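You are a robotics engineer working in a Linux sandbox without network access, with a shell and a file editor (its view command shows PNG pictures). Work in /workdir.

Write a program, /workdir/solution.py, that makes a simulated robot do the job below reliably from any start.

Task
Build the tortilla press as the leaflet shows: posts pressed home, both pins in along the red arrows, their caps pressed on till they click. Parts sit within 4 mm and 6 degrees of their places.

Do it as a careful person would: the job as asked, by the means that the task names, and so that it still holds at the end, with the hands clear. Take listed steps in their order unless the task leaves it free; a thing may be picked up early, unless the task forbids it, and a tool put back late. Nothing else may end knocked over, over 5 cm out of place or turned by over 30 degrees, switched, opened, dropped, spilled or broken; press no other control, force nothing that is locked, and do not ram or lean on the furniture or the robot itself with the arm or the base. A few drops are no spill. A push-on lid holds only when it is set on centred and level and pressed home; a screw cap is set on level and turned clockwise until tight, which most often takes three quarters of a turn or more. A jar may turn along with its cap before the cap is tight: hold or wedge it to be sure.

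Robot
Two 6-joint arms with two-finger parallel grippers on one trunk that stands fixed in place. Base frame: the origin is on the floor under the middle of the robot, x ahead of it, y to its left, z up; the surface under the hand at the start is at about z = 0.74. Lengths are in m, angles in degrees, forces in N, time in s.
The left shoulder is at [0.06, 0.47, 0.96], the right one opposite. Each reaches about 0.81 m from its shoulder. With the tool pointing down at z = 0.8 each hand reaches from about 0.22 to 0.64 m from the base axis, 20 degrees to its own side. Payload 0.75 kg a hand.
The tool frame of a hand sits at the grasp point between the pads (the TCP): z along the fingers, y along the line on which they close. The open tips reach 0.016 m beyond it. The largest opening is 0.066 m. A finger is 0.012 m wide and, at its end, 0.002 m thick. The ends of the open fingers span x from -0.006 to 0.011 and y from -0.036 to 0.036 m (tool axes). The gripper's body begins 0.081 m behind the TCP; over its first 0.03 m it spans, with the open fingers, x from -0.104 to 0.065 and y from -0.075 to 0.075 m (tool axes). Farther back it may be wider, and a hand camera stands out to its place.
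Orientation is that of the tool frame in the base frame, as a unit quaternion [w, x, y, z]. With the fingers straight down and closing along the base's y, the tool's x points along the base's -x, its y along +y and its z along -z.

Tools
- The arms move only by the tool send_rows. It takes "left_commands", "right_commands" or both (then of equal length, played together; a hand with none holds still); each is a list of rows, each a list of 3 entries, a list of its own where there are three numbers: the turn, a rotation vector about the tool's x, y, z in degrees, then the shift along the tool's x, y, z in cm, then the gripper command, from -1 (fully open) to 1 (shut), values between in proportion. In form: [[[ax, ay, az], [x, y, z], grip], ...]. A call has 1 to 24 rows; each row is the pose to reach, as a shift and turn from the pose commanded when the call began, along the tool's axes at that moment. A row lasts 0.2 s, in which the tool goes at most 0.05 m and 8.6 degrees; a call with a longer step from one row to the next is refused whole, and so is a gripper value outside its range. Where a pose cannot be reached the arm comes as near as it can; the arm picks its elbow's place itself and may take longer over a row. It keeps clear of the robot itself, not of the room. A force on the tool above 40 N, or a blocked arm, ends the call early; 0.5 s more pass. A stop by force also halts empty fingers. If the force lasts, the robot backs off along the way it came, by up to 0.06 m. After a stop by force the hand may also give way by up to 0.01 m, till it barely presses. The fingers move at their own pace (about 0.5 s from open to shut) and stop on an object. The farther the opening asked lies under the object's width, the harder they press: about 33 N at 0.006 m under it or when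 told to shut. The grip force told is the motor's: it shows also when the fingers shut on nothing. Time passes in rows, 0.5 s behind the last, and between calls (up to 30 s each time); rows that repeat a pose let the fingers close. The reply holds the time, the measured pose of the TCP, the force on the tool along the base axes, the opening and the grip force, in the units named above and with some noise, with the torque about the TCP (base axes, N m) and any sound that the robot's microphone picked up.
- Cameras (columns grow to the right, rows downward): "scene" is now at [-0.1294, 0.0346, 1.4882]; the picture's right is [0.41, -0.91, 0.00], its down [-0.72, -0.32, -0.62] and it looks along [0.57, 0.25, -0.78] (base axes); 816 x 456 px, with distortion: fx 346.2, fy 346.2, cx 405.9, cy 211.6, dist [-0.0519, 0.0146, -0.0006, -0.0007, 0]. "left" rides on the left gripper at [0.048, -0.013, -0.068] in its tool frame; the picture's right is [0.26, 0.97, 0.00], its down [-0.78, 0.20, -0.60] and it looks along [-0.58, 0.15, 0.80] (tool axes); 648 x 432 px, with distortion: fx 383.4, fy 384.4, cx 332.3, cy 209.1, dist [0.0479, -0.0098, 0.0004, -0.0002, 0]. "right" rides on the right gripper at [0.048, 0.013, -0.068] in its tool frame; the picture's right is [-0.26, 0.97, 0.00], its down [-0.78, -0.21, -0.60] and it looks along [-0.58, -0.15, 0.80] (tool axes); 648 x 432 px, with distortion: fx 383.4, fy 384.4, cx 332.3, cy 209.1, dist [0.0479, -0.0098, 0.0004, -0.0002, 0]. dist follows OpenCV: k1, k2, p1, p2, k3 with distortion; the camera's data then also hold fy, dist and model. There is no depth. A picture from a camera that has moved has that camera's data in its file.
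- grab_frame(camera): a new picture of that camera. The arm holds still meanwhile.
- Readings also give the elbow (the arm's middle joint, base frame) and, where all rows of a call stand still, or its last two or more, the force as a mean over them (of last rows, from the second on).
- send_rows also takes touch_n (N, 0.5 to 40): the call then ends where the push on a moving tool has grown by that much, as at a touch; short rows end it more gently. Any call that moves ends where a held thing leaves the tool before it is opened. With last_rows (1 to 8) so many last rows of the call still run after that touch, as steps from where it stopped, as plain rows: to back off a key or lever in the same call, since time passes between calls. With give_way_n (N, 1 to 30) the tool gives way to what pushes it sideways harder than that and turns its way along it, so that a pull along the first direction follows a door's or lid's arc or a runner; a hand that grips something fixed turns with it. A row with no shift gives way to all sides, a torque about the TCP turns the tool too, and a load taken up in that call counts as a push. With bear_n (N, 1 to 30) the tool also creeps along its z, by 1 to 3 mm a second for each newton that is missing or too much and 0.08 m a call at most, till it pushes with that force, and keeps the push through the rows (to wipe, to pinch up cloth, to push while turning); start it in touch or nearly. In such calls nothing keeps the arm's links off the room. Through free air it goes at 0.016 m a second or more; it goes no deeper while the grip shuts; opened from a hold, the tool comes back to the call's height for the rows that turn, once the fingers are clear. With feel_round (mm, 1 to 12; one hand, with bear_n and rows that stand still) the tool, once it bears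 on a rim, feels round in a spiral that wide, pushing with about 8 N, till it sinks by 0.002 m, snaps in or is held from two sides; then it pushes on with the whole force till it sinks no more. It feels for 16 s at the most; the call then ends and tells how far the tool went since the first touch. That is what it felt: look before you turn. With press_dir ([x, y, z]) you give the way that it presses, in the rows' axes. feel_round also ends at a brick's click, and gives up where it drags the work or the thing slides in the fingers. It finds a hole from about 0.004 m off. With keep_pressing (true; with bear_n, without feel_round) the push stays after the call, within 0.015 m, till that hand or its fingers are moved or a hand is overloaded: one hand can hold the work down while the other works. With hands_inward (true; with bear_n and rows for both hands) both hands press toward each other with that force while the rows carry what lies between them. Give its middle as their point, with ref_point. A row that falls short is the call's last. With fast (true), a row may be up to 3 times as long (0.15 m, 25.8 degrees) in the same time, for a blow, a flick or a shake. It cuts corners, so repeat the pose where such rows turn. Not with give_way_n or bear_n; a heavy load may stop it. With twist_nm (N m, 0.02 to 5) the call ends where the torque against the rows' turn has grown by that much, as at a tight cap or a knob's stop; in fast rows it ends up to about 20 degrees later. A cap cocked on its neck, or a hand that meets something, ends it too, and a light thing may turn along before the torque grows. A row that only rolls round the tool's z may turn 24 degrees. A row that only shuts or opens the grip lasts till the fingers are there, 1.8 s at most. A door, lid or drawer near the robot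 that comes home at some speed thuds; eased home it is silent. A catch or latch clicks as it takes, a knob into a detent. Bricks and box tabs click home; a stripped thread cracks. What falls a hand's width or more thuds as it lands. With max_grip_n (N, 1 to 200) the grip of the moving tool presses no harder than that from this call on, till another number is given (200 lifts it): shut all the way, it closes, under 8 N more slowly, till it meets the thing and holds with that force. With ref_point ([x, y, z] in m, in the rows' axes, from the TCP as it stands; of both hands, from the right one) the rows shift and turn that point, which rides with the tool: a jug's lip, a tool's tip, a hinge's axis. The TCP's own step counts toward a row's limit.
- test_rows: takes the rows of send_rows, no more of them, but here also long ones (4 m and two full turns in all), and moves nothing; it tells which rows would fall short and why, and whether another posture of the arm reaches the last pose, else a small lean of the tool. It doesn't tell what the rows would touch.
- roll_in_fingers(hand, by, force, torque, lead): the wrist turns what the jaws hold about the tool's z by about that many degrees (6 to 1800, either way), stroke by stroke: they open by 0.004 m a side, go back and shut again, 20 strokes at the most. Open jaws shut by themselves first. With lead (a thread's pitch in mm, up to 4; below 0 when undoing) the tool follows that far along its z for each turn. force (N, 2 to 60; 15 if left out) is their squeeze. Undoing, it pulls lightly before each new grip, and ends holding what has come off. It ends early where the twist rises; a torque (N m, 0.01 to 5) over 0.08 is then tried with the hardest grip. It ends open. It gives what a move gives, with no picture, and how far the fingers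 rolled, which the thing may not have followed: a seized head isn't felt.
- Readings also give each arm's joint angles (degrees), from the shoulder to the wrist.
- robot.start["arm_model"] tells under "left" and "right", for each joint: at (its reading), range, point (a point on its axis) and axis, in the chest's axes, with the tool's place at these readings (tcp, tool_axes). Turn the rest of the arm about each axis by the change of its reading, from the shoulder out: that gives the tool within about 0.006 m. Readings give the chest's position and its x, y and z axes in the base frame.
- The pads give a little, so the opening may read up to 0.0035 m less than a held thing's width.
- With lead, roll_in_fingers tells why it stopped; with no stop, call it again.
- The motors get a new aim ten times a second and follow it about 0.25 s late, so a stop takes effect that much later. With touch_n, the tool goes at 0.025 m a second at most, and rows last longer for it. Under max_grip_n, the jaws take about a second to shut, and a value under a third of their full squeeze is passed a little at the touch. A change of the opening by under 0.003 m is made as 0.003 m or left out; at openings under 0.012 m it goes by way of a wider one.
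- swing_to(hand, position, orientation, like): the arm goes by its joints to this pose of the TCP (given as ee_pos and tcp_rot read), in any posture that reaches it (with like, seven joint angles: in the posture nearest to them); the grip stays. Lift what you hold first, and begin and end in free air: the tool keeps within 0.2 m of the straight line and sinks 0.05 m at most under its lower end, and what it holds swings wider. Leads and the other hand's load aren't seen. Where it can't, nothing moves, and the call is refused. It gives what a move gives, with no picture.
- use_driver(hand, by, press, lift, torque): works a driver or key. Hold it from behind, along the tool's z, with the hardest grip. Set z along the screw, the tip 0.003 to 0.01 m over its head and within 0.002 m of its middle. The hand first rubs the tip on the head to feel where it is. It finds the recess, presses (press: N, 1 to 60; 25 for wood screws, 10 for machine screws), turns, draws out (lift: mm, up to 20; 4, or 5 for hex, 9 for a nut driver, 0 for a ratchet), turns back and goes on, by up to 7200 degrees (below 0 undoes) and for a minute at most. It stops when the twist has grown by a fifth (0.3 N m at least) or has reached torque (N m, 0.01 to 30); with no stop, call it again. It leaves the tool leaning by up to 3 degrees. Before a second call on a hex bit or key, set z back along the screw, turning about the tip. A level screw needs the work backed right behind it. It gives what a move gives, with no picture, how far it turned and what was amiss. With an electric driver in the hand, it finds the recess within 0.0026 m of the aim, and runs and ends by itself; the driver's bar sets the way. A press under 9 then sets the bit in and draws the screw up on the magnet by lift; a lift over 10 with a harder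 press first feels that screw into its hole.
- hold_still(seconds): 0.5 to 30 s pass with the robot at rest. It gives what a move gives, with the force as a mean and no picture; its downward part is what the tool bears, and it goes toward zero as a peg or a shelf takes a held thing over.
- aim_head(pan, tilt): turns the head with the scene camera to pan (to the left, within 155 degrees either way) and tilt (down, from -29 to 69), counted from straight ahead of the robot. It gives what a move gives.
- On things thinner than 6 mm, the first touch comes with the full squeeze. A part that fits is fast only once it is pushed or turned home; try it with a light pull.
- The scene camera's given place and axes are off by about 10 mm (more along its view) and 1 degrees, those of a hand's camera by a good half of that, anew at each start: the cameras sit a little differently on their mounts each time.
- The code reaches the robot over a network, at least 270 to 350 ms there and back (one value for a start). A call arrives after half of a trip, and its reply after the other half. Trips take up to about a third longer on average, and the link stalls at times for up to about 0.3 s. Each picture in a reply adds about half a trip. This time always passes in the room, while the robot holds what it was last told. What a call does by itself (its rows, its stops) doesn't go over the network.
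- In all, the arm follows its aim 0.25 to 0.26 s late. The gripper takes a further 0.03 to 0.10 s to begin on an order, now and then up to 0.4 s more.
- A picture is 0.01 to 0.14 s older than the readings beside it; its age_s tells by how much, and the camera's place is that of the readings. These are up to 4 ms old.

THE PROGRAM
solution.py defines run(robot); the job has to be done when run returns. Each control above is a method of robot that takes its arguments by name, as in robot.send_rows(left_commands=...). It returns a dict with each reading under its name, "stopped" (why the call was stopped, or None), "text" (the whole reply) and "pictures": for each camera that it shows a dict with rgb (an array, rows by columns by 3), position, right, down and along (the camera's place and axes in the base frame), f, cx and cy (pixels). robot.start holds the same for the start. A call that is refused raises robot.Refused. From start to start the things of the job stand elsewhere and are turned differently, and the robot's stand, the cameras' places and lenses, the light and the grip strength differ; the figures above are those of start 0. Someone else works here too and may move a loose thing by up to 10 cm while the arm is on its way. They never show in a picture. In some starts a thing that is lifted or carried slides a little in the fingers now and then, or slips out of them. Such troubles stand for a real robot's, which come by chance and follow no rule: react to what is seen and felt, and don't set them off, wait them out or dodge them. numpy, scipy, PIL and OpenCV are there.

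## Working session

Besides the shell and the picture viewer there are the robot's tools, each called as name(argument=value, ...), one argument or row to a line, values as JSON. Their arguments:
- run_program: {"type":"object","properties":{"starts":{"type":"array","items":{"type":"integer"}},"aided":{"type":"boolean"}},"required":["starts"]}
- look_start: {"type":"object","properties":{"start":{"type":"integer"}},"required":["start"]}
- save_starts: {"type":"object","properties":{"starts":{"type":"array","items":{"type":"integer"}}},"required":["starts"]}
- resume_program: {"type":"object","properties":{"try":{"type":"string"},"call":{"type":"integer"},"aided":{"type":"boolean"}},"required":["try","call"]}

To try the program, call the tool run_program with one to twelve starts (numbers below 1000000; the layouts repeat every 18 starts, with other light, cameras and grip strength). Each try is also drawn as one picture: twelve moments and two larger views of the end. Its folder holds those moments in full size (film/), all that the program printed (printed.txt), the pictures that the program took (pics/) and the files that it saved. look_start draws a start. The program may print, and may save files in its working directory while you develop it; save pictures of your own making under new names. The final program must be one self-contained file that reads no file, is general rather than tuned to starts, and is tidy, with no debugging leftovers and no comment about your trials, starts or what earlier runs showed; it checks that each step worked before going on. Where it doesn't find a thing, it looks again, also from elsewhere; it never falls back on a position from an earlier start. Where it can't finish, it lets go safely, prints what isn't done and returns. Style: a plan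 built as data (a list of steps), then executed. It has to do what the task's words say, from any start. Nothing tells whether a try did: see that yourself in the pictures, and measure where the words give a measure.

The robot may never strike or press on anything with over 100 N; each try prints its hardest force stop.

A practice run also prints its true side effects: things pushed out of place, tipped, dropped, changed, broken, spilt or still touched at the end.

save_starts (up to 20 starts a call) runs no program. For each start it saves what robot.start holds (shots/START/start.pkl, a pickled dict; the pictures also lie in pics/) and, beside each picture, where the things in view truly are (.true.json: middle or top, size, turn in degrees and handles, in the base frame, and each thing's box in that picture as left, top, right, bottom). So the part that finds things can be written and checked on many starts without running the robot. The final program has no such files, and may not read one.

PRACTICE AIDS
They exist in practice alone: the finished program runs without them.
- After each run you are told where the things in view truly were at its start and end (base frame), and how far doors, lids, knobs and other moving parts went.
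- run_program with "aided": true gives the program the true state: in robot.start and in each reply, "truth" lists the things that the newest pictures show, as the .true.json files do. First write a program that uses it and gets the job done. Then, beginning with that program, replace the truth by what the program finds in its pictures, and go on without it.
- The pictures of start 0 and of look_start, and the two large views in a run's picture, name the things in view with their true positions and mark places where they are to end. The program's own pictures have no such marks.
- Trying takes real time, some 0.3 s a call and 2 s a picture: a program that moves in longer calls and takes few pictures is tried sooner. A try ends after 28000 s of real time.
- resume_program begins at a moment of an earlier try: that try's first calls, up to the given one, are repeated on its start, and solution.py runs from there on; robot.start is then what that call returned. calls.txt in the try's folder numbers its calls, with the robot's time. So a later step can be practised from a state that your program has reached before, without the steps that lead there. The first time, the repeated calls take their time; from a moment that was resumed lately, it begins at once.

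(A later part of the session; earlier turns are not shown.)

```bash
cd /workdir; cat src/a_geo.py src/b_shapes.py src/c_arms.py
```

```text
from functools import lru_cache
from typing import NamedTuple

import cv2
import numpy as np
from scipy.spatial.transform import Rotation

# ---------------------------------------------------------------- geometry

inv = np.linalg.inv
norm = np.linalg.norm
X, Y, Z = np.eye(3)


def pose(R=None, p=(0, 0, 0)):
    R, p = np.eye(3) if R is None else R, np.asarray(p, float)
    T = np.zeros(np.broadcast_shapes(R.shape[:-2], p.shape[:-1]) + (4, 4))
    T[..., :3, :3], T[..., :3, 3], T[..., 3, 3] = R, p, 1
    return T


def shift(x=0.0, y=0.0, z=0.0):
    return pose(None, np.stack(np.broadcast_arrays(x, y, z), -1))


def about(axis, degrees):
    a = np.radians(degrees)
    T = np.tile(np.eye(4), np.shape(a) + (1, 1))
    i, j = (axis + 1) % 3, (axis + 2) % 3
    T[..., i, i] = T[..., j, j] = np.cos(a)
    T[..., j, i], T[..., i, j] = np.sin(a), -np.sin(a)
    return T


def Rx(degrees):
    return about(0, degrees)


def Ry(degrees):
    return about(1, degrees)


def Rz(degrees):
    return about(2, degrees)


def turn(vector):
    """The turn by a rotation vector in degrees."""
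    return pose(Rotation.from_rotvec(vector, degrees=True).as_matrix())


def move(T, points):
    points = np.asarray(points, float)
    if points.ndim == 1:
        return T[..., :3, :3] @ points + T[..., :3, 3]
    return points @ np.swapaxes(T[..., :3, :3], -1, -2) + T[..., None, :3, 3]


def twist(v):
    """Pose of a step given as a shift in m and a turn in rad."""
    v = np.asarray(v, float)
    return pose(Rotation.from_rotvec(v[..., 3:]).as_matrix(), v[..., :3])


def twist_of(T):
    return np.concatenate([T[..., :3, 3], Rotation.from_matrix(T[..., :3, :3]).as_rotvec()], -1)


def gap(A, B):
    """Distance in m and angle in degrees between two poses."""
    v = twist_of(inv(A) @ B)
    return norm(v[..., :3], axis=-1), np.degrees(norm(v[..., 3:], axis=-1))


def between(A, B, count):
    """Poses on the straight way from A to B, without A."""
    return A @ twist(np.arange(1, count + 1)[:, None] / count * twist_of(inv(A) @ B))


def adjoint(T):
    R = T[:3, :3]
    return np.block([[R, np.cross(T[:3, 3], R.T).T], [np.zeros((3, 3)), R]])


def unit(v):
    return v / np.maximum(norm(v, axis=-1, keepdims=True), 1e-12)


def angle(a, b):
    return np.degrees(np.arccos(np.clip(np.sum(unit(a) * unit(b), -1), -1, 1)))


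def aligned(a, b):
    """The least turn that takes direction a to direction b."""
    return turn(unit(np.cross(a, b)) * angle(a, b))


def wrap(a):
    return (a + 180) % 360 - 180


def spread(mm, degrees):
    """Covariance of a pose from its standard deviations along and about its axes."""
    return np.diag(np.r_[np.ones(3) * mm / 1000, np.radians(np.ones(3) * degrees)] ** 2)


def grid(*axes):
    """Every combination of the given values, as one flat array for each."""
    return [a.ravel() for a in np.meshgrid(*axes, indexing='ij')]
from a_geo import *

# ---------------------------------------------------------------- shapes

ROUND, SHARP, OPENING, MARK = range(4)
OAK, PINE, WALNUT, RED, STEEL, BLACK = range(6)
BORE = 0.0055


class Shape:
    """Convex solids, with points along their edges and round the holes and marks on them."""

    def __init__(self):
        self.solids, self.corners, self.stuffs, self.marks, self.rows = [], [], [], [], []

    def _edge(self, a, b, n1, n2, kind, stuff, pitch):
        count = max(1, int(round(norm(b - a) / pitch)))
        for s in (np.arange(count) + 0.5) / count:
            self.rows.append(np.r_[a + s * (b - a), (b - a) / count, n1, n2, kind, stuff])

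    def loft(self, rings, stuff, pitch=0.002):
        rings = np.array(rings, float)
        m, k = rings.shape[:2]
        middle = rings.mean((0, 1))
        nxt = np.roll(rings, -1, 1)
        side = unit(np.cross(nxt[1:] - rings[:-1], rings[1:] - nxt[:-1]))
        side *= np.sign(np.sum(side * (rings[:-1] - middle), -1, keepdims=True))
        ends = [unit(np.cross(r - r.mean(0), np.roll(r, -1, 0) - r.mean(0)).sum(0)) for r in rings[[0, -1]]]
        ends = [n * np.sign(n @ (r[0] - middle)) for n, r in zip(ends, rings[[0, -1]])]
        normals = np.vstack([side.reshape(-1, 3), ends])
        points = rings.reshape(-1, 3)
        self.solids.append(np.c_[normals, (points @ normals.T).max(0)])
        self.corners.append(points)
        self.stuffs.append(stuff)
        for i in range(m):
            for j in range(k):
                edges = [(nxt[i, j], side[i - 1, j] if i else ends[0], side[i, j] if i < m - 1 else ends[1])]
                if i < m - 1:
                    edges.append((rings[i + 1, j], side[i, j - 1], side[i, j]))
                for b, n1, n2 in edges:
                    self._edge(rings[i, j], b, n1, n2, SHARP if n1 @ n2 < 0.5 else ROUND, stuff, pitch)
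        return self

    def outline(self, points, normal, kind, stuff):
        points, normal = np.array(points, float), np.array(normal, float)
        nxt = np.roll(points, -1, 0)
        sense = np.sign(np.cross(points, nxt).sum(0) @ normal)
        self.marks.append(points)
        for a, b in zip(points, nxt):
            self._edge(a, b, normal, sense * unit(np.cross(b - a, normal)), kind, stuff, 0.0015)
        return self

    def bore(self, half, y, z, stuff):
        for s in (-1, 1):
            self.outline(disc(s * half, BORE) + (0, y, z), (s, 0, 0), OPENING, stuff)
        return self

    def done(self):
        rows = np.array(self.rows)
        keep = np.ones(len(rows), bool)
        for n1, n2 in ((rows[:, 6:9], rows[:, 9:12]), (rows[:, 9:12], rows[:, 6:9])):
            probe = rows[:, :3] + 0.0004 * n1 - 0.0003 * unit(n2 - n1 * np.sum(n1 * n2, 1, keepdims=True))
            for planes in self.solids:
                keep &= (probe @ planes[:, :3].T > planes[:, 3]).any(1)
        self.rows = rows[keep | (rows[:, 12] >= OPENING)]
        self.points = np.vstack(self.corners)
        self.middle = (self.points.min(0) + self.points.max(0)) / 2
        self.radius = norm(self.points - self.middle, axis=1).max()
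        self.skin = thin(np.vstack([self.points, self.rows[:, :3]]), max(0.007, self.radius / 9))
        return self


def thin(points, pitch):
    return points[np.unique(np.floor(points / pitch).astype(int), axis=0, return_index=True)[1]]


def rect(x, y, z, y0=0.0):
    return np.array([(-x, y0 - y, z), (x, y0 - y, z), (x, y0 + y, z), (-x, y0 + y, z)])


def ring(x0, x1, y0, y1, z):
    return np.array([(x0, y0, z), (x1, y0, z), (x1, y1, z), (x0, y1, z)])


def section(x, y, z0, z1):
    return np.array([(-x, y, z0), (x, y, z0), (x, y, z1), (-x, y, z1)])


def disc(x, radius, sides=24):
    a = np.arange(sides) * 2 * np.pi / sides
    return np.c_[np.full(sides, x), radius * np.cos(a), radius * np.sin(a)]


def solids_at(solids, T):
    out = []
    for planes in solids:
        n = planes[:, :3] @ T[:3, :3].T
        out.append(np.c_[n, planes[:, 3] + n @ T[:3, 3]])
    return out


def combined(bodies):
    """One shape made of several, which are given as pairs of a pose and a shape."""
    whole = Shape()
    for T, shape in bodies:
        whole.solids += solids_at(shape.solids, T)
        whole.corners += [move(T, corners) for corners in shape.corners]
        directions = shape.rows[:, 3:12].reshape(-1, 3, 3) @ T[:3, :3].T
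        whole.rows += list(np.c_[move(T, shape.rows[:, :3]), directions.reshape(-1, 9), shape.rows[:, 12:]])
    return whole.done()


def outside(points, solids):
    """How far each point lies outside the solids, at the least; below zero inside."""
    return np.min([(points @ planes[:, :3].T - planes[:, 3]).max(-1) for planes in solids], 0)


# ---------------------------------------------------------------- the kit
# In the base's frame the arrows point along x and the short posts stand at +y. All holes run along x.

TABLE = 0.74
DECK = 0.034
SOCKET_X, SOCKET_Y, TENON = 0.029, 0.112, 0.020
POST_HEIGHT = {'short post': 0.048, 'tall post': 0.070}
POST_HOLE = {'short post': 0.031, 'tall post': 0.053}
RIB_TOP, SHAFT, HEAD, CAP, KNOB = 0.042, 0.096, 0.012, 0.020, 0.011


def base_shape():
    shape = Shape().loft([rect(0.085, 0.138, 0), rect(0.085, 0.138, DECK)], OAK, 0.003)
    half = [(-0.0803, 0.0035), (-0.0603, 0.0035), (-0.0603, 0.010)]
    arrow = np.array([(x, y, DECK) for x, y in half + [(-0.0452, 0)] + [(x, -y) for x, y in half[::-1]]])
    for y, length in ((SOCKET_Y, 0.0145), (-SOCKET_Y, 0.0115)):
        for x in (-SOCKET_X, SOCKET_X):
            shape.outline(rect(0.0105, length, DECK, y) + (x, 0, 0), Z, OPENING, OAK)
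        shape.outline(arrow + (0, y, 0), Z, MARK, RED)
    return shape.done()


def post_shape(kind, body, tenon, stuff):
    shape = Shape().loft([rect(0.01, body, 0), rect(0.01, body, POST_HEIGHT[kind])], stuff)
    shape.loft([rect(0.008, tenon - 0.002, -TENON), rect(0.01, tenon, 0.002 - TENON), rect(0.01, tenon, 0)], stuff)
    return shape.bore(0.01, 0, POST_HOLE[kind], stuff).done()


def plate_shape():
    shape = Shape().loft([rect(w, w, z) for w, z in ((0.0838, 0), (0.085, 0.0012), (0.085, 0.0188), (0.0838, 0.02))], OAK, 0.003)
    shape.loft([section(0.018, y, 0.02, RIB_TOP) for y in (-0.07, 0.127)], OAK)
    return shape.bore(0.018, SOCKET_Y, POST_HOLE['short post'], OAK).done()


def lever_shape():
    shape = Shape().loft([section(w, y, 0, 0.022) for w, y in ((0.018, -0.015), (0.018, 0.17), (0.012, 0.214))], PINE)
    shape.loft([section(w, y, 0, 0.022) for w, y in ((0.012, 0.214), (0.012, 0.2635), (0.007, 0.27))], PINE)
    return shape.bore(0.018, 0, 0.011, PINE).done()


def knob(x0, x1, bevel0, bevel1):
    return [disc(x0, KNOB - bevel0), disc(x0 + bevel0, KNOB), disc(x1 - bevel1, KNOB), disc(x1, KNOB - bevel1)]


def pin_shape():
    shape = Shape().loft(knob(-HEAD, 0, 0.0016, 0.0006), BLACK)
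    return shape.loft([disc(0, 0.0049), disc(SHAFT - 0.002, 0.0049), disc(SHAFT, 0.0029)], STEEL).done()


def cap_shape():
    return Shape().loft(knob(0, CAP, 0.0006, 0.0016), RED).outline(disc(0, BORE), -X, OPENING, RED).done()


def rest_shape():
    shape = Shape().loft([rect(0.088, 0.046, 0), rect(0.088, 0.046, 0.004)], PINE, 0.003)
    edges = len(shape.rows)
    for y in (-0.024, 0.024):
        for x0, x1, half, top in ((-0.054, -0.046, 0.011, 0.016), (0.002, 0.010, 0.011, 0.016), (0.055, 0.083, 0.012, 0.0078)):
            shape.loft([ring(x0, x1, y - half, y + half, z) for z in (0.004, top)], PINE, 0.01)
    del shape.rows[edges:]
    return shape.done()


SHAPES = {
    'base': base_shape(),
    'plate': plate_shape(),
    'lever': lever_shape(),
    'rest': rest_shape(),
    'short post': post_shape('short post', 0.018, 0.014, WALNUT),
    'tall post': post_shape('tall post', 0.016, 0.011, PINE),
    'pin': pin_shape(),
    'cap': cap_shape(),
}
ON_REST = {f'{kind} {i + 1}': (kind, shift(x, y, 0.0163)) for kind, x in (('pin', -0.068), ('cap', 0.058))
           for i, y in enumerate((-0.024, 0.024))}
from b_shapes import *

# ---------------------------------------------------------------- the arms

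SIDES = {'left': -1, 'right': 1}
OTHER = {'left': 'right', 'right': 'left'}
UPPER, SKEW, FORE, REACH = np.hypot(0.3, 0.06), np.degrees(np.arctan2(0.3, 0.06)), 0.3, 0.1998
LOWEST, HIGHEST = np.array([[-170, -98, 21, -168, -99, -168], [170, 64, 168, 168, 120, 168]])
WIDEST = 0.066
FINGER = [(-0.0004, 0.0098, 0.0, 0.001, 0.0158), (-0.018, 0.0195, 0.0047, 0.0233, -0.034),
          (-0.018, 0.0275, 0.0047, 0.036, -0.039), (-0.026, 0.033, 0.006, 0.040, -0.05), (-0.03, 0.033, 0.007, 0.041, -0.081)]
HOUSING = [(-0.035, 0.04, 0.075, -0.081, -0.111), (-0.104, -0.03, 0.035, -0.081, -0.14),
           (0.03, 0.066, 0.035, -0.056, -0.1), (-0.04, 0.04, 0.045, -0.111, -0.2)]


def shoulder(side):
    return np.array([0.06, -SIDES[side] * 0.47, 0.96])


def links(side, q):
    """Frames at the six joints and at the tool."""
    q, s = np.moveaxis(np.asarray(q, float), -1, 0), SIDES[side]
    frames = [pose(None, shoulder(side)) @ Rz(s * q[0])]
    for step in (Ry(q[1] - SKEW), shift(UPPER) @ Ry(q[2] - 90 + SKEW), shift(FORE) @ Rx(s * q[3]), Ry(q[4]),
                 Rx(s * q[5]), shift(REACH) @ Ry(90)):
        frames.append(frames[-1] @ step)
    return frames


def tool_at(side, q):
    return links(side, q)[-1]


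def jacobian(side, q):
    """The tool's twist, in its own axes, for a radian of each joint."""
    frames, s = links(side, q), SIDES[side]
    axes = np.array([F[:3, :3] @ a for F, a in zip(frames, (s * Z, Y, Y, s * X, Y, s * X))])
    return adjoint(inv(frames[-1])) @ np.c_[np.cross([F[:3, 3] for F in frames[:6]], axes), axes].T


def joints_for(side, T, flip):
    """Joint angles for tool poses, with the wrist bent one way (1) or the other (-1); NaN out of reach."""
    s = SIDES[side]
    wrist = T[..., :3, 3] - REACH * T[..., :3, 2] - shoulder(side)
    d = norm(wrist, axis=-1)
    azimuth = np.degrees(np.arctan2(wrist[..., 1], wrist[..., 0]))
    rise = np.degrees(np.arcsin(wrist[..., 2] / d))
    with np.errstate(invalid='ignore'):
        a, b = [np.degrees(np.arccos((u * u + d * d - v * v) / (2 * u * d))) for u, v in ((UPPER, FORE), (FORE, UPPER))]
    M = Ry(rise - b) @ Rz(-azimuth) @ T @ Ry(-90)
    return np.stack([s * azimuth, SKEW - rise - a, 90 - SKEW + a + b,
                     s * np.degrees(np.arctan2(flip * M[..., 1, 0], -flip * M[..., 2, 0])),
                     flip * np.degrees(np.arccos(np.clip(M[..., 0, 0], -1, 1))),
                     s * np.degrees(np.arctan2(flip * M[..., 0, 1], flip * M[..., 0, 2]))], -1)


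def joints_near(side, T, q):
    both = np.stack([joints_for(side, T, flip) for flip in (1, -1)])
    both = q + wrap(both - q)
    return np.where((abs(both[0] - q).sum(-1) <= abs(both[1] - q).sum(-1))[..., None], both[0], both[1])


def finger_rings(opening, s):
    return [ring(x0, x1, s * (opening / 2 + y0), s * (opening / 2 + y1), z) for x0, x1, y0, y1, z in FINGER]


def finger_shape(opening):
    """The outline of the fingertips, as the hand's own camera sees it."""
    shape = Shape()
    for s in (-1, 1):
        shape.loft(finger_rings(opening, s)[:2], BLACK, 0.001)
    shape.done().rows[:, 12] = ROUND
    shape.rows = shape.rows[shape.rows[:, 2] > -0.02]
    return shape


@lru_cache(None)
def hand_shape(millimetres):
    shape = Shape()
    for s in (-1, 1):
        rings = finger_rings(millimetres / 1000, s)
        shape.loft(rings[:2], BLACK, 0.005).loft(rings[1:4], BLACK, 0.02).loft(rings[3:], BLACK, 0.02)
    for x0, x1, y, z0, z1 in HOUSING:
        shape.loft([ring(x0, x1, -y, y, z) for z in (z0, z1)], BLACK, 0.02)
    points = np.vstack([shape.done().points, shape.rows[:, :3]])
    tips = points[:, 2] > -0.03
    shape.skin = np.vstack([thin(points[tips], 0.005), thin(points[~tips], 0.02)])
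    return shape


def hand(opening):
    return hand_shape(int(round(opening * 1000)))


def bar(x0, x1, y, z0, z1):
    return Shape().loft([ring(x0, x1, -y, y, z) for z in (z0, z1)], BLACK, 0.03).done()


LIMBS = {1: bar(0.08, UPPER + 0.03, 0.045, -0.04, 0.06), 2: bar(-0.03, FORE + 0.025, 0.042, -0.035, 0.035)}
TRUNK = bar(-0.3, 0.188, 0.62, 0.6, 0.826)


def arm_bodies(side, q, opening):
    """The hand and the limbs of an arm, as pairs of a pose and a shape."""
    frames = links(side, q)
    return [(frames[-1], hand(opening))] + [(frames[i], shape) for i, shape in LIMBS.items()]


AMPLE = 0.05


def clearance(bodies, obstacles, floor=True):
    """The least room, up to AMPLE, between moving bodies (many poses each) and fixed ones."""
    least = np.full(len(bodies[0][0]), AMPLE)
    for T, shape in bodies:
        if floor:
            least = np.minimum(least, (shape.skin @ T[:, 2, :3].T + T[:, 2, 3]).min(0) - TABLE)
        for place, other in obstacles:
            rel = inv(place) @ T
            near = np.flatnonzero((outside(move(rel, shape.middle), other.solids) < shape.radius + AMPLE) & (least > -0.004))
            if len(near):
                rel = rel[near].astype(np.float32)
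                least[near] = np.minimum(least[near], np.minimum(
                    outside(move(rel, shape.skin), other.solids).min(1), outside(move(inv(rel), other.skin), shape.solids).min(1)))
    return least
```

```bash
cd /workdir; cat src/f_world.py src/g_rig.py
```

```text
from e_find import *

# ---------------------------------------------------------------- what is where

FLEX = spread(0.8, 0.2)
EDGE_NOISE = spread(0.15, 0.15)


class World:
    """A Kalman filter over the arms' joint errors, the cameras' mounts and the poses of the things.

    Everything is a frame on a parent: the room (None), a hand, the head or another thing.
    A part that sits in a hole or socket has its slack noted: how far it can shift there."""

    def __init__(self):
        self.slots, self.local, self.parent, self.kind, self.slack = {}, {}, {}, {}, {}
        self.cov = np.zeros((0, 0))
        self.q, self.offsets, self.head = {}, {}, np.eye(4)
        for side in SIDES:
            self._slot(side + ' joints', np.diag(np.radians([1.2, 0.8, 0.8, 2.5, 2.5, 2.5]) ** 2))
            self.offsets[side] = np.zeros(6)
            self.put(side, np.eye(4), FLEX)

    def _slot(self, name, cov):
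        if name not in self.slots:
            self.slots[name] = slice(len(self.cov), len(self.cov) + 6)
            self.cov = np.pad(self.cov, (0, 6))
        i = self.slots[name]
        self.cov[i], self.cov[:, i] = 0, 0
        self.cov[i, i] = cov

    def put(self, name, T, cov, parent=None, kind=None):
        self._slot(name, cov)
        self.local[name], self.parent[name] = T, parent
        self.slack.pop(name, None)
        if kind:
            self.kind[name] = kind

    def forget(self, name):
        self.attach(name, None)
        self.kind.pop(name, None)
        self.slack.pop(name, None)

    def riders(self, name):
        return [other for other in self.kind if self.parent[other] == name]

    def reframe(self, name, S):
        """Describes a symmetric thing by another of its equivalent frames."""
        F = np.eye(len(self.cov))
        F[self.slots[name], self.slots[name]] = adjoint(inv(S))
        self.cov, self.local[name] = F @ self.cov @ F.T, self.local[name] @ S

    def shape(self, name):
        return SHAPES[self.kind[name]]

    def whole(self, name, kind):
        """The shape of a thing with all that rides on it."""
        riders = [(self.local[rider], self.shape(rider)) for rider in self.riders(name)]
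        return combined([(np.eye(4), SHAPES[kind])] + riders) if riders else SHAPES[kind]

    def read(self, side, q):
        """Takes an arm's joint readings; what was known of its flex fades as it moves."""
        i, keep = self.slots[side], np.exp(-norm(q - self.q.get(side, q)) / 60)
        self.cov[i] *= keep
        self.cov[:, i] *= keep
        self.cov[i, i] += (1 - keep ** 2) * FLEX
        self.local[side], self.q[side] = twist(keep * twist_of(self.local[side])), q

    def frame(self, name):
        """A frame's pose in the room, and how it depends on the filter's state."""
        J = np.zeros((6, len(self.cov)))
        if name is None or name == 'head':
            return self.head if name else np.eye(4), J
        if name in SIDES:
            q = self.q[name] + self.offsets[name]
            T, J[:, self.slots[name + ' joints']] = tool_at(name, q), jacobian(name, q)
        else:
            T, J = self.frame(self.parent[name])
        J = adjoint(inv(self.local[name])) @ J
        J[:, self.slots[name]] += np.eye(6)
        return T @ self.local[name], J

    def at(self, name, seen_from=None):
        return inv(self.frame(seen_from)[0]) @ self.frame(name)[0]

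    def relative(self, name, seen_from):
        (A, Ja), (B, Jb) = self.frame(seen_from), self.frame(name)
        T = inv(A) @ B
        return T, Jb - adjoint(inv(T)) @ Ja

    def doubt(self, name, seen_from=None):
        J = self.relative(name, seen_from)[1]
        return J @ self.cov @ J.T

    def attach(self, name, parent):
        T, J = self.relative(name, parent)
        F = np.eye(len(self.cov))
        F[self.slots[name]] = J
        self.cov = F @ self.cov @ F.T
        self.local[name], self.parent[name] = T, parent

    def loosen(self, name, cov):
        self.cov[self.slots[name], self.slots[name]] += cov

    def learn(self, name, seen_from, T, info, pull=np.zeros(6), noise=np.zeros((6, 6))):
        """Takes in that a frame lies at T from another, with the given information matrix."""
        expected, J = self.relative(name, seen_from)
        soften = inv(np.eye(6) + info @ noise)
        pull, info = soften @ (info @ twist_of(inv(expected) @ T) + pull), soften @ info
        gain = self.cov @ J.T @ inv(np.eye(6) + info @ J @ self.cov @ J.T)
        step = gain @ pull
        self.cov -= gain @ info @ J @ self.cov
        self.cov = (self.cov + self.cov.T) / 2
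        for side in SIDES:
            self.offsets[side] = self.offsets[side] + np.degrees(step[self.slots[side + ' joints']])
        for key in self.local:
            self.local[key] = self.local[key] @ twist(step[self.slots[key]])

    def held(self, side):
        return next(iter(self.riders(side)), None)

    def joints(self, side):
        return self.q[side] + self.offsets[side]


def level(T, mm, degrees, up_mm=0.0, tilt=0.0, pivot=(0, 0, 0)):
    """Covariance, in its own axes, of a thing at T that may have slid and turned on a level surface."""
    A = adjoint(pose(T[:3, :3].T, pivot))
    return A @ spread(np.array([mm, mm, up_mm]), np.array([tilt, tilt, degrees])) @ A.T
from f_world import *

# ---------------------------------------------------------------- driving the robot

SAG = np.array([0, 3.0, 1.0, 6.5, 3.5, 0])
STICK, STICK_UNDER_LOAD = np.array([[0.15, 0, 0, 0.14, 0.18, 0.28], [0, 2.3, 1.2, 0, 0, 0]])
STIFFNESS = np.radians([140, 210, 260, 75, 110, 13])
RELUCTANCE = np.array([0.05, 0.12, 0.15, 0.04, 0.04, 0.01])
SWEEP = np.radians([0.55, 0.55, 0.4, 0.15, 0.2, 0.1])
RAISE = np.array([0, -14, 0, 0, 0, 0])
PARKED = np.array([0.0, -40, 122, 0, 98, 0])


class Trouble(Exception):
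    """A step did not go as planned."""


class NoWay(Trouble):
    """The arm can't make a move; nothing has moved."""


def lag(side, q, way, force=np.zeros(3)):
    """By how many degrees each joint comes to rest beyond its aim, moving that way with a force on the tool."""
    J, R = jacobian(side, q), tool_at(side, q)[:3, :3]
    lever = -R[2] @ (J[:3] + np.cross(J[3:].T, (-0.015, 0, -0.1)).T)
    return SAG * lever - way * (STICK + STICK_UNDER_LOAD * abs(lever)) + force @ R @ J[:3] / STIFFNESS


def pinned(side, q, T, degrees):
    """Rounded joint readings, made to agree with the tool's pose as it is told."""
    J = jacobian(side, q)
    miss = twist_of(inv(tool_at(side, q)) @ T)
    doubt = np.radians(0.04) ** 2
    return q + np.degrees(doubt * J.T @ np.linalg.solve(doubt * J @ J.T + spread(0.05, degrees), miss))


class Arm:
    def __init__(self):
        self.aim, self.aim_known, self.mount, self.force = None, False, None, np.zeros(3)
        self.grip, self.opening, self.width, self.weight = -1.0, WIDEST, 0.0, 0.0
        self.drift = np.zeros((3, 6))


class Rig:
    """The robot's controls, in terms of where things truly are."""

    def __init__(self, robot):
        self.robot, self.world, self.rng = robot, World(), np.random.default_rng(0)
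        self.arms = {side: Arm() for side in SIDES}
        self.fixtures, self.heard = [(np.eye(4), TRUNK)], ''
        self.note(robot.start)
        for side in SIDES:
            self.lose_aim(side)

    def note(self, reply):
        for side, arm in self.arms.items():
            if side + '_ee_pos' in reply:
                q = np.delete(reply[side + '_joint angles'], 2)
                T = pose(Rotation.from_quat(np.roll(reply[side + '_tcp_rot'], -1)).as_matrix(), reply[side + '_ee_pos'])
                self.world.read(side, pinned(side, q, T, 0.06))
                arm.opening, arm.force = reply[side + '_opening'], np.array(reply[side + '_ft_force'])
        self.heard += str(reply.get('heard') or '')
        return reply

    def call(self, control, **arguments):
        try:
            return self.note(getattr(self.robot, control)(**arguments))
        except self.robot.Refused as refusal:
            raise NoWay(f'the robot refused a move: {refusal}')

    def check_hands(self):
        for side, arm in self.arms.items():
            name = self.world.held(side)
            if name and arm.opening < arm.width - 0.005:
                kind, arm.weight = self.world.kind[name], 0.0
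                self.world.forget(name)
                raise Trouble(f'the {kind} slipped out of the {side} hand')

    def lose_aim(self, side):
        """Guesses the motors' aim from the readings, once a move has been cut short."""
        arm = self.arms[side]
        arm.aim, arm.aim_known = self.aim_for(side, self.world.q[side], np.zeros(6), arm.force + arm.weight * Z), False

    def aim_for(self, side, q, way, force=np.zeros(3)):
        arm = self.arms[side]
        return q - lag(side, q, way, force - arm.weight * Z) - arm.drift[way.astype(int), range(6)]

    def reading_for(self, side, T, near):
        """The joint readings at which the tool truly is at T."""
        world = self.world
        q = joints_near(side, T @ inv(world.local[side]), near + world.offsets[side]) - world.offsets[side]
        if not np.isfinite(q).all():
            raise Trouble('a pose is out of reach')
        return q

    # -- plain moves

    def play(self, aims, **options):
        """Sends the arms through lists of joint aims, all of one length, as rows."""
        aims = {side: np.vstack([self.arms[side].aim, path]) for side, path in aims.items()}
        poses = [tool_at(side, path) for side, path in aims.items()]
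        steps = np.max([np.maximum(d / 0.04, a / 7) for d, a in (gap(T[:-1], T[1:]) for T in poses)], 0)
        times = np.concatenate([i + np.arange(1, n + 1) / n for i, n in enumerate(np.floor(steps).astype(int) + 1)])
        for first in range(0, len(times), 24):
            rows, ends = {}, {}
            for side, path in aims.items():
                arm = self.arms[side]
                q = np.array([np.interp(times[first:first + 24], range(len(path)), joint) for joint in path.T]).T
                rows[side + '_commands'] = [[np.degrees(v[3:]).tolist(), (100 * v[:3]).tolist(), arm.grip]
                                            for v in twist_of(inv(tool_at(side, arm.aim)) @ tool_at(side, q))]
                ends[side] = q[-1]
            reply = self.call('send_rows', **rows, **options)
            reply['stopped'] = reply['stopped'] or ('a row was out of reach' if 'out of reach' in reply['text'] else None)
            for side in aims:
                self.arms[side].aim = ends[side]
                if reply['stopped'] or abs(ends[side] - self.world.q[side]).max() > 30:
                    self.lose_aim(side)
            if reply['stopped']:
                break
        self.check_hands()
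        return reply

    def swing(self, side, q):
        aim = self.aim_for(side, q, np.zeros(6))
        T = tool_at(side, aim)
        reply = self.call('swing_to', hand=side, position=T[:3, 3].tolist(), like=np.insert(aim, 2, 0).tolist(),
                          orientation=np.roll(Rotation.from_matrix(T[:3, :3]).as_quat(), 1).tolist())
        self.arms[side].aim, self.arms[side].aim_known = aim, True
        if reply['stopped']:
            self.lose_aim(side)
        self.check_hands()
        if reply['stopped']:
            raise Trouble(f'the arm was stopped: {reply["stopped"]}')

    def travel(self, side, q):
        """Goes to a posture as swing does, but in rows."""
        start, aim = self.arms[side].aim, self.aim_for(side, q, np.zeros(6))
        tools = tool_at(side, np.linspace(start, aim, 21))
        distance, degrees = gap(tools[:-1], tools[1:])
        step = 0.03 - 0.0035 * self.arms[side].weight
        count = int(max(20 * distance.max() / step, 20 * degrees.max() / 6.8, abs(aim - start).max() / 9)) + 1
        reply = self.play({side: np.vstack([np.linspace(start, aim, count + 1)[1:], aim])})
        if reply['stopped'] or abs(self.world.q[side] - q).max() > 15:
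            raise Trouble(f'the arm did not get to its posture: {reply["stopped"]}')

    def set_grip(self, side, opening, squeeze=200):
        arm = self.arms[side]
        arm.grip = float(np.clip(1 - 2 * opening / WIDEST, -1, 1))
        return self.play({side: [arm.aim] * 3}, max_grip_n=squeeze)

    def follow(self, side, path, free=True, force=np.zeros(3), **options):
        """Moves through joint readings, leading each joint by its friction, and eases off at the end."""
        arm, start = self.arms[side], self.world.q[side]
        steps = np.diff(np.vstack([start, path]), axis=0)
        ways = np.sign(steps) * (abs(steps).sum(0) > 0.06)
        aims = [self.aim_for(side, q, way, force) for q, way in zip(path, ways)]
        reply = self.play({side: aims + aims[-1:] * 2 + [self.aim_for(side, path[-1], np.zeros(6), force)]}, **options)
        if free and reply['stopped']:
            raise Trouble(f'the arm was stopped: {reply["stopped"]}')
        if free:
            way, miss = ways[-1].astype(int), np.clip(self.world.q[side] - path[-1], -0.7, 0.7)
            arm.drift += 0.1 * miss * abs(way)
            arm.drift[way, range(6)] += 0.15 * miss * abs(way)
        return reply

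    def line(self, side, T, speed=0.06, via=(), **options):
        """Moves the tool straight to T, or by way of other poses."""
        stops, q, path = [self.world.at(side), *via, T], self.world.q[side], []
        for A, B in zip(stops, stops[1:]):
            distance, degrees = gap(A, B)
            for P in between(A, B, int(max(distance / (0.2 * speed), degrees / 5)) + 1):
                q = self.reading_for(side, P, q)
                path.append(q)
        return self.follow(side, np.array(path), **options)

    def settle(self, side, T, point=np.zeros(3), loose=np.zeros(3), within=0.0006, tries=5, **options):
        """Nudges the joints until a point that rides with the tool is where it would be with the tool at T.

        An error along the loose direction counts for little."""
        at_point = adjoint(pose(None, -point))
        weights = np.diag([1, 1, 1, 0.04, 0.04, 0.04])
        along = loose @ T[:3, :3]
        weights[:3, :3] -= 0.75 * np.outer(along, along)
        for attempt in range(tries + 1):
            miss = weights @ at_point @ twist_of(inv(self.world.at(side)) @ T)
            if norm(miss) < within or attempt == tries:
                return norm(miss)
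            J = weights @ at_point @ jacobian(side, self.world.joints(side))
            step = np.degrees(np.linalg.solve(J.T @ J + np.diag(RELUCTANCE ** 2), J.T @ miss))
            self.follow(side, (self.world.q[side] + step * (abs(step) > 0.06))[None], **options)

    def push(self, loads):
        """Leans on things: each hand aims at a pose and, beyond it, as far as it takes to meet a force."""
        aims = {}
        for side, (T, force) in loads.items():
            aim = self.aim_for(side, self.reading_for(side, T, self.world.q[side]), np.zeros(6), force)
            aims[side] = np.vstack([np.linspace(self.arms[side].aim, aim, 5)[1:], [aim] * 2])
        return self.play(aims)

    def relax(self, *sides):
        """Takes the load off hands where they stand."""
        self.push({side: (self.world.at(side), self.arms[side].weight * Z) for side in sides})

    # -- keeping clear

    def bodies(self, ignore=()):
        """All that is known to stand in the room, as pairs of a pose and a shape."""
        world = self.world
        bodies = [(world.at(name), world.shape(name)) for name in world.kind
                  if name not in ignore and world.parent[name] not in set(ignore) & set(SIDES)]
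        for side, arm in self.arms.items():
            if side not in ignore:
                bodies += arm_bodies(side, world.joints(side), arm.opening)
        return bodies + self.fixtures

    def moving(self, side, q):
        """The arm and what it holds, at true joint angles."""
        bodies = arm_bodies(side, q, self.arms[side].opening)
        held = self.world.held(side)
        return bodies + ([(bodies[0][0] @ self.world.local[held], self.world.shape(held))] if held else [])

    def route(self, side, goal):
        """Waypoints, in true joint angles, from where the arm is to the goal."""
        start, obstacles, held = self.world.joints(side), self.bodies([side]), self.world.held(side)
        ends = clearance(self.moving(side, np.array([start, goal])), obstacles)
        if ends[1] < 0.004:
            raise NoWay('there is no room for the arm where it should go')
        heavy = held and self.world.kind[held] == 'plate'

        def clear(a, b):
            q = np.linspace(a, b, int(norm((b - a) * SWEEP) / 0.012) + 3)
            tool = tool_at(side, q)
            need = np.min([end - 0.002 + 0.15 * norm((q - e) * SWEEP, axis=1) for end, e in zip(ends, (start, goal))], 0)
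            if tool[:, 2, 3].min() < min(tool[0, 2, 3], tool[-1, 2, 3]) - 0.03:
                return False
            if heavy and angle((tool @ self.world.local[held])[:, :3, 2], Z).max() > 35:
                return False
            return all((clearance(self.moving(side, q[part]), obstacles) > np.minimum(need[part], 0.025)).all()
                       for part in (slice(1, None, 5), slice(None)))

        if clear(start, goal):
            return [goal]
        for attempt in range(400):
            share = self.rng.uniform(0.2, 0.8)
            noise = self.rng.standard_normal((2, 6)) * (1, 1, 1, 2, 2, 2) * min(1 + attempt / 6, 30)
            ways = [start + share * (goal - start)] if attempt % 2 == 0 else [start, goal]
            lift = RAISE * self.rng.uniform(0.3, min(0.6 + attempt / 15, 2))
            ways = [np.clip(q + n + lift, LOWEST + 5, HIGHEST - 5) for q, n in zip(ways, noise)]
            stops = [start] + ways + [goal]
            if min(abs(q[4]) for q in ways) < 25:
                continue
            if (clearance(self.moving(side, np.array(ways)), obstacles) > 0.025).all() and all(map(clear, stops, stops[1:])):
                return stops[1:]
        raise NoWay('there is no clear way for the arm')

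    def go(self, side, goal):
        """Takes the arm to a posture by a clear way. What it holds is carried in rows."""
        for q in self.route(side, goal):
            q, carrying = q - self.world.offsets[side], self.world.held(side)
            if carrying:
                self.travel(side, q)
            if not carrying or not self.arms[side].aim_known:
                try:
                    self.swing(side, q)
                except NoWay:
                    self.travel(side, q)

    def park(self, *sides):
        """Takes empty hands out of the way."""
        for side in sides or SIDES:
            if not self.world.held(side) and abs(self.world.joints(side) - PARKED).max() > 8:
                self.go(side, PARKED)
```

```bash
cd /workdir; cat src/i_plan.py
```

```text
from h_look import *

# ---------------------------------------------------------------- choosing grasps and postures

TIP = 0.0158
ROUND_PARTS = ('pin', 'cap')
WEIGHT = {'plate': 5.0, 'lever': 1.0, 'pin': 0.65}


class Place(NamedTuple):
    """Where a part belongs on the base: it goes in along a way, for a stroke, led by a point of its own."""
    kind: str
    goal: np.ndarray
    way: np.ndarray
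    stroke: float
    lead: tuple


class Grasps(NamedTuple):
    """Tool poses in a part's frame, with the width between the pads and a cost for each."""
    poses: np.ndarray
    widths: np.ndarray
    costs: np.ndarray

    def only(self, index):
        return Grasps(*(field[np.atleast_1d(index)] for field in self))


def pinches(point, closing, angles, depth, width, cost=0.0):
    """Grasps about a point, closing along an axis of the part, with the fingertips that far past the point."""
    angles, rolls = grid(angles, [0, 180])
    across = {'x': Rz(-90), 'y': Rz(0), 'z': Rx(90)}[closing]
    poses = pose(None, point) @ across @ Ry(angles) @ Rz(rolls) @ shift(-PAD[0], 0, depth - TIP)
    return Grasps(poses, np.full(len(poses), width), np.full(len(poses), cost))


def joined(*sets):
    return Grasps(*map(np.concatenate, zip(*sets)))


def post_grasps(kind, width):
    top, around = POST_HEIGHT[kind], np.arange(0, 360, 15)
    return joined(pinches((0, 0, top - 0.018), 'y', around, 0.006, width),
                  pinches((0, 0, top - 0.028), 'y', around, 0.006, width, 0.2),
                  pinches((0, 0, 0.008), 'y', np.r_[0:121:15, 240:360:15], 0.006, width, 0.2),
                  pinches((0, 0, top - 0.029), 'x', around, 0.007, 0.02, 0.3))


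GRASPS = {
    'short post': post_grasps('short post', 0.036),
    'tall post': post_grasps('tall post', 0.032),
    'plate': pinches((0, 0.006, 0.0305), 'x', np.arange(130, 231, 10), 0.007, 0.036),
    'lever': joined(*[pinches((0, y, 0.011), closing, np.r_[-45:46:15, 135:226:15] + turned, 0.007, width, cost)
                      for y, cost in ((0.117, 0), (0.085, 0.6), (0.149, 0.6))
                      for closing, width, turned in (('x', 0.036, 0), ('z', 0.022, 90))]),
    'pin': joined(pinches((-0.0065, 0, 0), 'y', np.arange(90, 181, 15), 0.005, 2 * KNOB),
                  pinches((0.046, 0, 0), 'y', np.arange(135, 226, 15), 0.005, 0.0098)),
    'cap': joined(pinches((0.011, 0, 0), 'y', [165, 180, 195], 0.004, 2 * KNOB),
                  pinches((0.011, 0, 0.002), 'y', [135, 150, 210, 225, 240, 255], 0.0045, 2 * KNOB),
                  pinches((0.013, 0, 0), 'y', [270], 0.005, 2 * KNOB)),
}
SPINS = Rx(np.arange(0, 360, 15))
SAME = {'pin': SPINS, 'cap': SPINS, 'plate': Rx([0]), 'lever': np.array([Rx(0), shift(z=0.022) @ Ry(180)]),
        'short post': Rz([0, 180]), 'tall post': Rz([0, 180])}
OPEN_BY, LET_GO_BY = 0.016, 0.010


def likest(kind, T, model):
    """Of the frames that describe a symmetric part at T, the one nearest to a model."""
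    if kind in ROUND_PARTS:
        M = inv(T) @ model
        return T @ Rx(np.degrees(np.arctan2(M[2, 1] - M[1, 2], M[1, 1] + M[2, 2])))
    return min(T @ SAME.get(kind, Rx([0])), key=lambda frame: gap(frame, model)[1])


def nearest_goal(place, T):
    return likest(place.kind, place.goal, T)


def slant(grasps, place):
    """What it costs to push a pin or a cap with the fingers askew to it. A pin goes in by its head, and best in view."""
    if place.kind not in ROUND_PARTS:
        return 0.0
    cost = 1.2 * (1 - grasps.poses[:, :3, 2] @ place.way)
    if place.kind == 'cap':
        return cost
    return np.where(move(grasps.poses, PAD)[:, 0] > 0.005, np.inf, cost + 0.5 * (grasps.poses[:, 0, 0] > 0.3))


def pressing(place, T):
    """What it costs to press a post home with the tool at T: that means aiming lower, and the robot won't aim into its trunk."""
    if 'post' not in place.kind:
        return 0.0
    lower = shift(z=-np.array([0.02, 0.035, 0.055]))[:, None] @ T.reshape(-1, 4, 4)
    room = clearance([(lower.reshape(-1, 4, 4), hand(0.036))], [(np.eye(4), TRUNK)], False)
    return 2.0 * (room < 0.003).reshape(3, *T.shape[:-2]).sum(0)


def strain(q):
    """How awkward postures are: near a joint's end, stretched out, or with the wrist straight."""
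    margin = np.minimum(q - LOWEST, HIGHEST - q)
    cost = 2 * np.sum(np.clip(1 - margin / 16, 0, None) ** 2, -1)
    cost += (np.clip(60 - q[..., 2], 0, None) / 25) ** 2 + (np.clip(28 - abs(q[..., 4]), 0, None) / 14) ** 2
    return np.where((margin > 0.5).all(-1), cost, np.inf)


def pick_stops(T):
    """The tool's way to a grasp at T: hovering, close by, there, shut and lifted."""
    return np.stack([shift(z=0.03) @ T @ shift(z=-0.035), T @ shift(z=-0.022), T, T, shift(z=0.04) @ T])


def place_stops(T, way, stroke):
    """The tool's way to set a part in with the tool at T: hovering, entering, home and drawn back."""
    entering = pose(None, -(stroke + 0.003) * way) @ T
    return np.stack([pose(None, 0.025 * Z - 0.015 * way) @ entering, entering, T, T @ shift(z=-0.03)])


class Choice(NamedTuple):
    """For each of some grasps: the cost, the first posture, and which of the part's equivalent frames it is meant for."""
    costs: np.ndarray
    postures: np.ndarray
    frames: np.ndarray


class Planner(Looker):
    """Works out how a part gets from where it is into a hand that can set it in its place."""

    def rough(self, side, stops):
        """Cost of paths of tool poses by the arm's postures alone, and those postures, for both bends of the wrist."""
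        q = np.stack([joints_for(side, stops, flip) for flip in (1, -1)], 1)
        cost = strain(q - self.world.offsets[side]).max(0) + 0.25 * norm((q[0] - PARKED) * SWEEP, axis=-1)
        return np.where(np.isfinite(cost) & (abs(np.diff(q, axis=0)).max((0, -1), initial=0) < 45), cost, np.inf), q

    def rate(self, side, stops, openings, obstacles, extra=0.0, most=400):
        """Cost of paths of tool poses, all things considered, and the posture at the start of each."""
        costs, q = self.rough(side, stops)
        openings = np.broadcast_to(np.round(openings, 3), stops.shape[:2])
        low = (hand(0.03).skin @ stops[..., 2, :3, None] + stops[..., 2, 3, None, None]).min((0, 2, 3)) < TABLE - 0.003
        costs = np.where(low, np.inf, costs + extra)
        flips, paths = np.unravel_index(np.argsort(costs, None)[:min(most, np.isfinite(costs).sum())], costs.shape)
        crowding = np.zeros(len(paths))
        for k in reversed(range(len(stops))):
            for opening in np.unique(openings[k, paths]):
                some = np.flatnonzero((openings[k, paths] == opening) & np.isfinite(crowding))
                if len(some):
                    bodies = arm_bodies(side, q[k, flips[some], paths[some]], opening)
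                    above = clearance(bodies, [])
                    room = clearance(bodies, obstacles, False) - 0.008 * (k == 0 and len(stops) > 1)
                    crowded = np.where((room < 0.001) | (above < 0.001), np.inf, 1.5 * np.clip(1 - room / 0.012, 0, None) ** 2)
                    crowding[some] = np.maximum(crowding[some], crowded)
        total = np.full(costs.shape, np.inf)
        total[flips, paths] = costs[flips, paths] + crowding
        return total.min(0), q[0, total.argmin(0), range(total.shape[1])]

    def choose(self, side, frames, grasps, stops, openings, obstacles, extra=0.0):
        """Rates each grasp on each of a part's equivalent frames and keeps the best frame for each."""
        count = len(grasps.poses)
        paths = stops((frames[:, None] @ grasps.poses).reshape(-1, 4, 4))
        costs, q = self.rate(side, paths, np.tile(grasps.widths + np.array(openings)[:, None], len(frames)), obstacles,
                             np.broadcast_to(grasps.costs + extra, (len(frames), count)).ravel())
        best = costs.reshape(-1, count).argmin(0)
        return Choice(costs[best * count + range(count)], q[best * count + range(count)], best)

    def around(self, name):
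        """The obstacles to plan with: the arms make way, and the part itself is meant to be touched."""
        return self.bodies([name, *SIDES])

    def picks(self, side, name, grasps, T=None):
        T, kind = self.world.at(name) if T is None else T, KIT[name]
        frames = T @ (SPINS if kind in ROUND_PARTS else Rx([0]))
        if kind in ROUND_PARTS:
            frames = frames @ Rx(-np.degrees(np.arctan2(T[2, 1], T[2, 2])))
        tilt = angle((T @ grasps.poses)[:, :3, 2], -Z) * (kind in ('plate', 'lever'))
        choice = self.choose(side, frames, grasps, pick_stops, [OPEN_BY] * 3 + [0, 0], self.around(name), (tilt / 50) ** 2)
        return choice._replace(frames=frames[choice.frames])

    def placings(self, side, name, grasps, place):
        base = self.world.at('base')
        way, frames = base[:3, :3] @ place.way, base @ place.goal @ SAME[place.kind]
        if place.kind in ROUND_PARTS:
            frames = pose(None, -0.004 * way) @ frames
        choice = self.choose(side, frames, grasps, lambda T: place_stops(T, way, place.stroke), [0, 0, LET_GO_BY, LET_GO_BY],
                             self.around(name), slant(grasps, place) + pressing(place, frames[:, None] @ grasps.poses))
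        return choice._replace(frames=SAME[place.kind][choice.frames])

    def holding(self, side):
        """The grasp that a hand has now, in each of the part's equivalent frames."""
        name = self.world.held(side)
        poses = inv(self.world.local[name] @ (Rx([0]) if KIT[name] in ROUND_PARTS else SAME[KIT[name]]))
        return Grasps(poses, np.full(len(poses), self.arms[side].opening), np.zeros(len(poses)))

    def inside_edge(self, points):
        """How far points lie inside the table's edge."""
        return np.minimum(points[..., :2] - self.table[0], self.table[1] - points[..., :2]).min(-1)

    def free_spots(self, name, keep_off=()):
        """Poses in which a part could be set down on the table, well clear of all else."""
        kind = KIT[name]
        shape = SHAPES[kind]
        x, y, yaw = grid(np.arange(0.27, 0.62, 0.04), np.arange(-0.48, 0.49, 0.04), np.arange(0, 360, 30))
        spots = shift(x, y, TABLE) @ Rz(yaw) @ RESTS[kind][1 if kind == 'cap' else 0]
        spots = spots[self.inside_edge(move(spots, shape.points)).min(1) > 0.025]
        spots = spots[self.rng.permutation(len(spots))[:900]]
        return spots[clearance([(spots, shape)], self.around(name) + list(keep_off), False) > 0.028]

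    def by_table(self, name, starts, ends, keep_off=()):
        """The cheapest way of setting a part down for another grasp: cost, giver, its grasp, the spot and the posture."""
        spots, grasps, kind = self.free_spots(name, keep_off), GRASPS[KIT[name]], KIT[name]
        if not len(spots):
            return (np.inf,)
        rest = RESTS[kind][1 if kind == 'cap' else 0]

        def cheapest(side, grasps, costs):
            """For each spot, roughly the least cost over the grasps that keep off the table."""
            above = clearance([(shift(z=TABLE) @ rest @ grasps.poses, hand(0.04))], []) > 0.001
            index = np.flatnonzero(above & np.isfinite(costs))
            index = index[np.argsort(costs[index])[:24]]
            T = (spots[:, None] @ grasps.poses[index]).reshape(1, -1, 4, 4)
            return (self.rough(side, T)[0].min(0).reshape(len(spots), -1) + costs[index]).min(1, initial=np.inf)

        giving = np.array([cheapest(side, *start) for side, start in starts.items()])
        total = giving.min(0) + np.min([cheapest(side, grasps, costs) for side, costs in ends.items()], 0)
        best = (np.inf,)
        for i in np.argsort(total + 0.3 * self.rng.random(len(spots)))[:8]:
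            if total[i] < best[0] - 0.3:
                giver = list(starts)[giving[:, i].argmin()]
                held, costs = starts[giver]
                down = self.setting_down(giver, name, held, spots[i], costs)
                up = min((self.picks(side, name, grasps, spots[i]).costs + after).min() for side, after in ends.items())
                k = down.costs.argmin()
                if down.costs[k] + up < best[0]:
                    best = (down.costs[k] + up, giver, k, spots[i], down.postures[k])
        return best

    def setting_down(self, side, name, grasps, spot, extra=0.0):
        return self.choose(side, spot[None], grasps, lambda T: place_stops(T, -Z, 0.005), [0, 0, LET_GO_BY, LET_GO_BY],
                           self.around(name), extra)

    def by_air(self, name, giver, held, costs, after):
        """The cheapest way of passing a part to the other hand: cost, the giver's grasp and posture, the taker's."""
        kind, taker, rng, count = KIT[name], OTHER[giver], self.rng, 250
        grasps, obstacles = GRASPS[kind], self.around(name)
        wanted = np.flatnonzero(np.isfinite(after))
        wanted = wanted[np.argsort(after[wanted])[:24]]
        spin, wanted = grid(np.arange(0, 360, 30) if kind in ROUND_PARTS else [0], wanted)
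        taking = Rx(spin) @ grasps.poses[wanted]
        where = shift(rng.uniform(0.33, 0.45, count), rng.uniform(-0.12, 0.12, count), rng.uniform(0.87, 0.94, count))
        tools = where @ Rz(SIDES[giver] * rng.uniform(20, 130, count)) @ Ry(rng.uniform(80, 180, count)) @ Rz(rng.uniform(0, 360, count))
        giving, giver_q = self.rate(giver, np.stack([tools, tools @ shift(z=-0.05)]), 0.05, obstacles, most=2 * count)
        usable, best, rated = np.flatnonzero(np.isfinite(giving)), (np.inf,), 0
        for g in np.argsort(costs)[:40]:
            if not costs[g] < best[0] or not len(wanted) or not len(usable) or rated > 7:
                break
            own, room = hand(held.widths[g] + LET_GO_BY), np.zeros(len(taking))
            for width in np.unique(grasps.widths[wanted]):
                some = grasps.widths[wanted] == width
                room[some] = np.min([clearance([(taking[some] @ shift(z=-back), hand(width + OPEN_BY))],
                                               [(held.poses[g] @ shift(z=-away), own)], False)
                                     for back, away in ((0, 0), (0.012, 0), (0.03, 0), (0, 0.015))], 0)
            fits = np.flatnonzero(room > 0.0025)
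            parts = tools[usable] @ inv(held.poses[g])
            T = (parts[:, None] @ taking[fits]).reshape(-1, 4, 4)
            extra = (giving[usable, None] + after[wanted[fits]] + 2 * np.clip(1 - room[fits] / 0.02, 0, None) ** 2).ravel()
            if not len(T):
                continue
            rated += 1
            total, q = self.rate(taker, np.stack([T @ shift(z=-0.06), T]), 0.05, obstacles, extra + costs[g], 40)
            for i in np.argsort(total)[:min(12, np.isfinite(total).sum())]:
                a, t = usable[i // len(fits)], fits[i % len(fits)]
                arms = clearance(arm_bodies(taker, q[i][None], 0.05), arm_bodies(giver, giver_q[a], 0.05), False)[0]
                carried = clearance([(parts[[i // len(fits)]], SHAPES[kind])], obstacles)[0]
                if arms > 0.02 and carried > 0.025:
                    if total[i] < best[0]:
                        best = (total[i], g, giver_q[a], Rx(spin[t]), grasps.only(wanted[t]), q[i])
                    break
        return best
```

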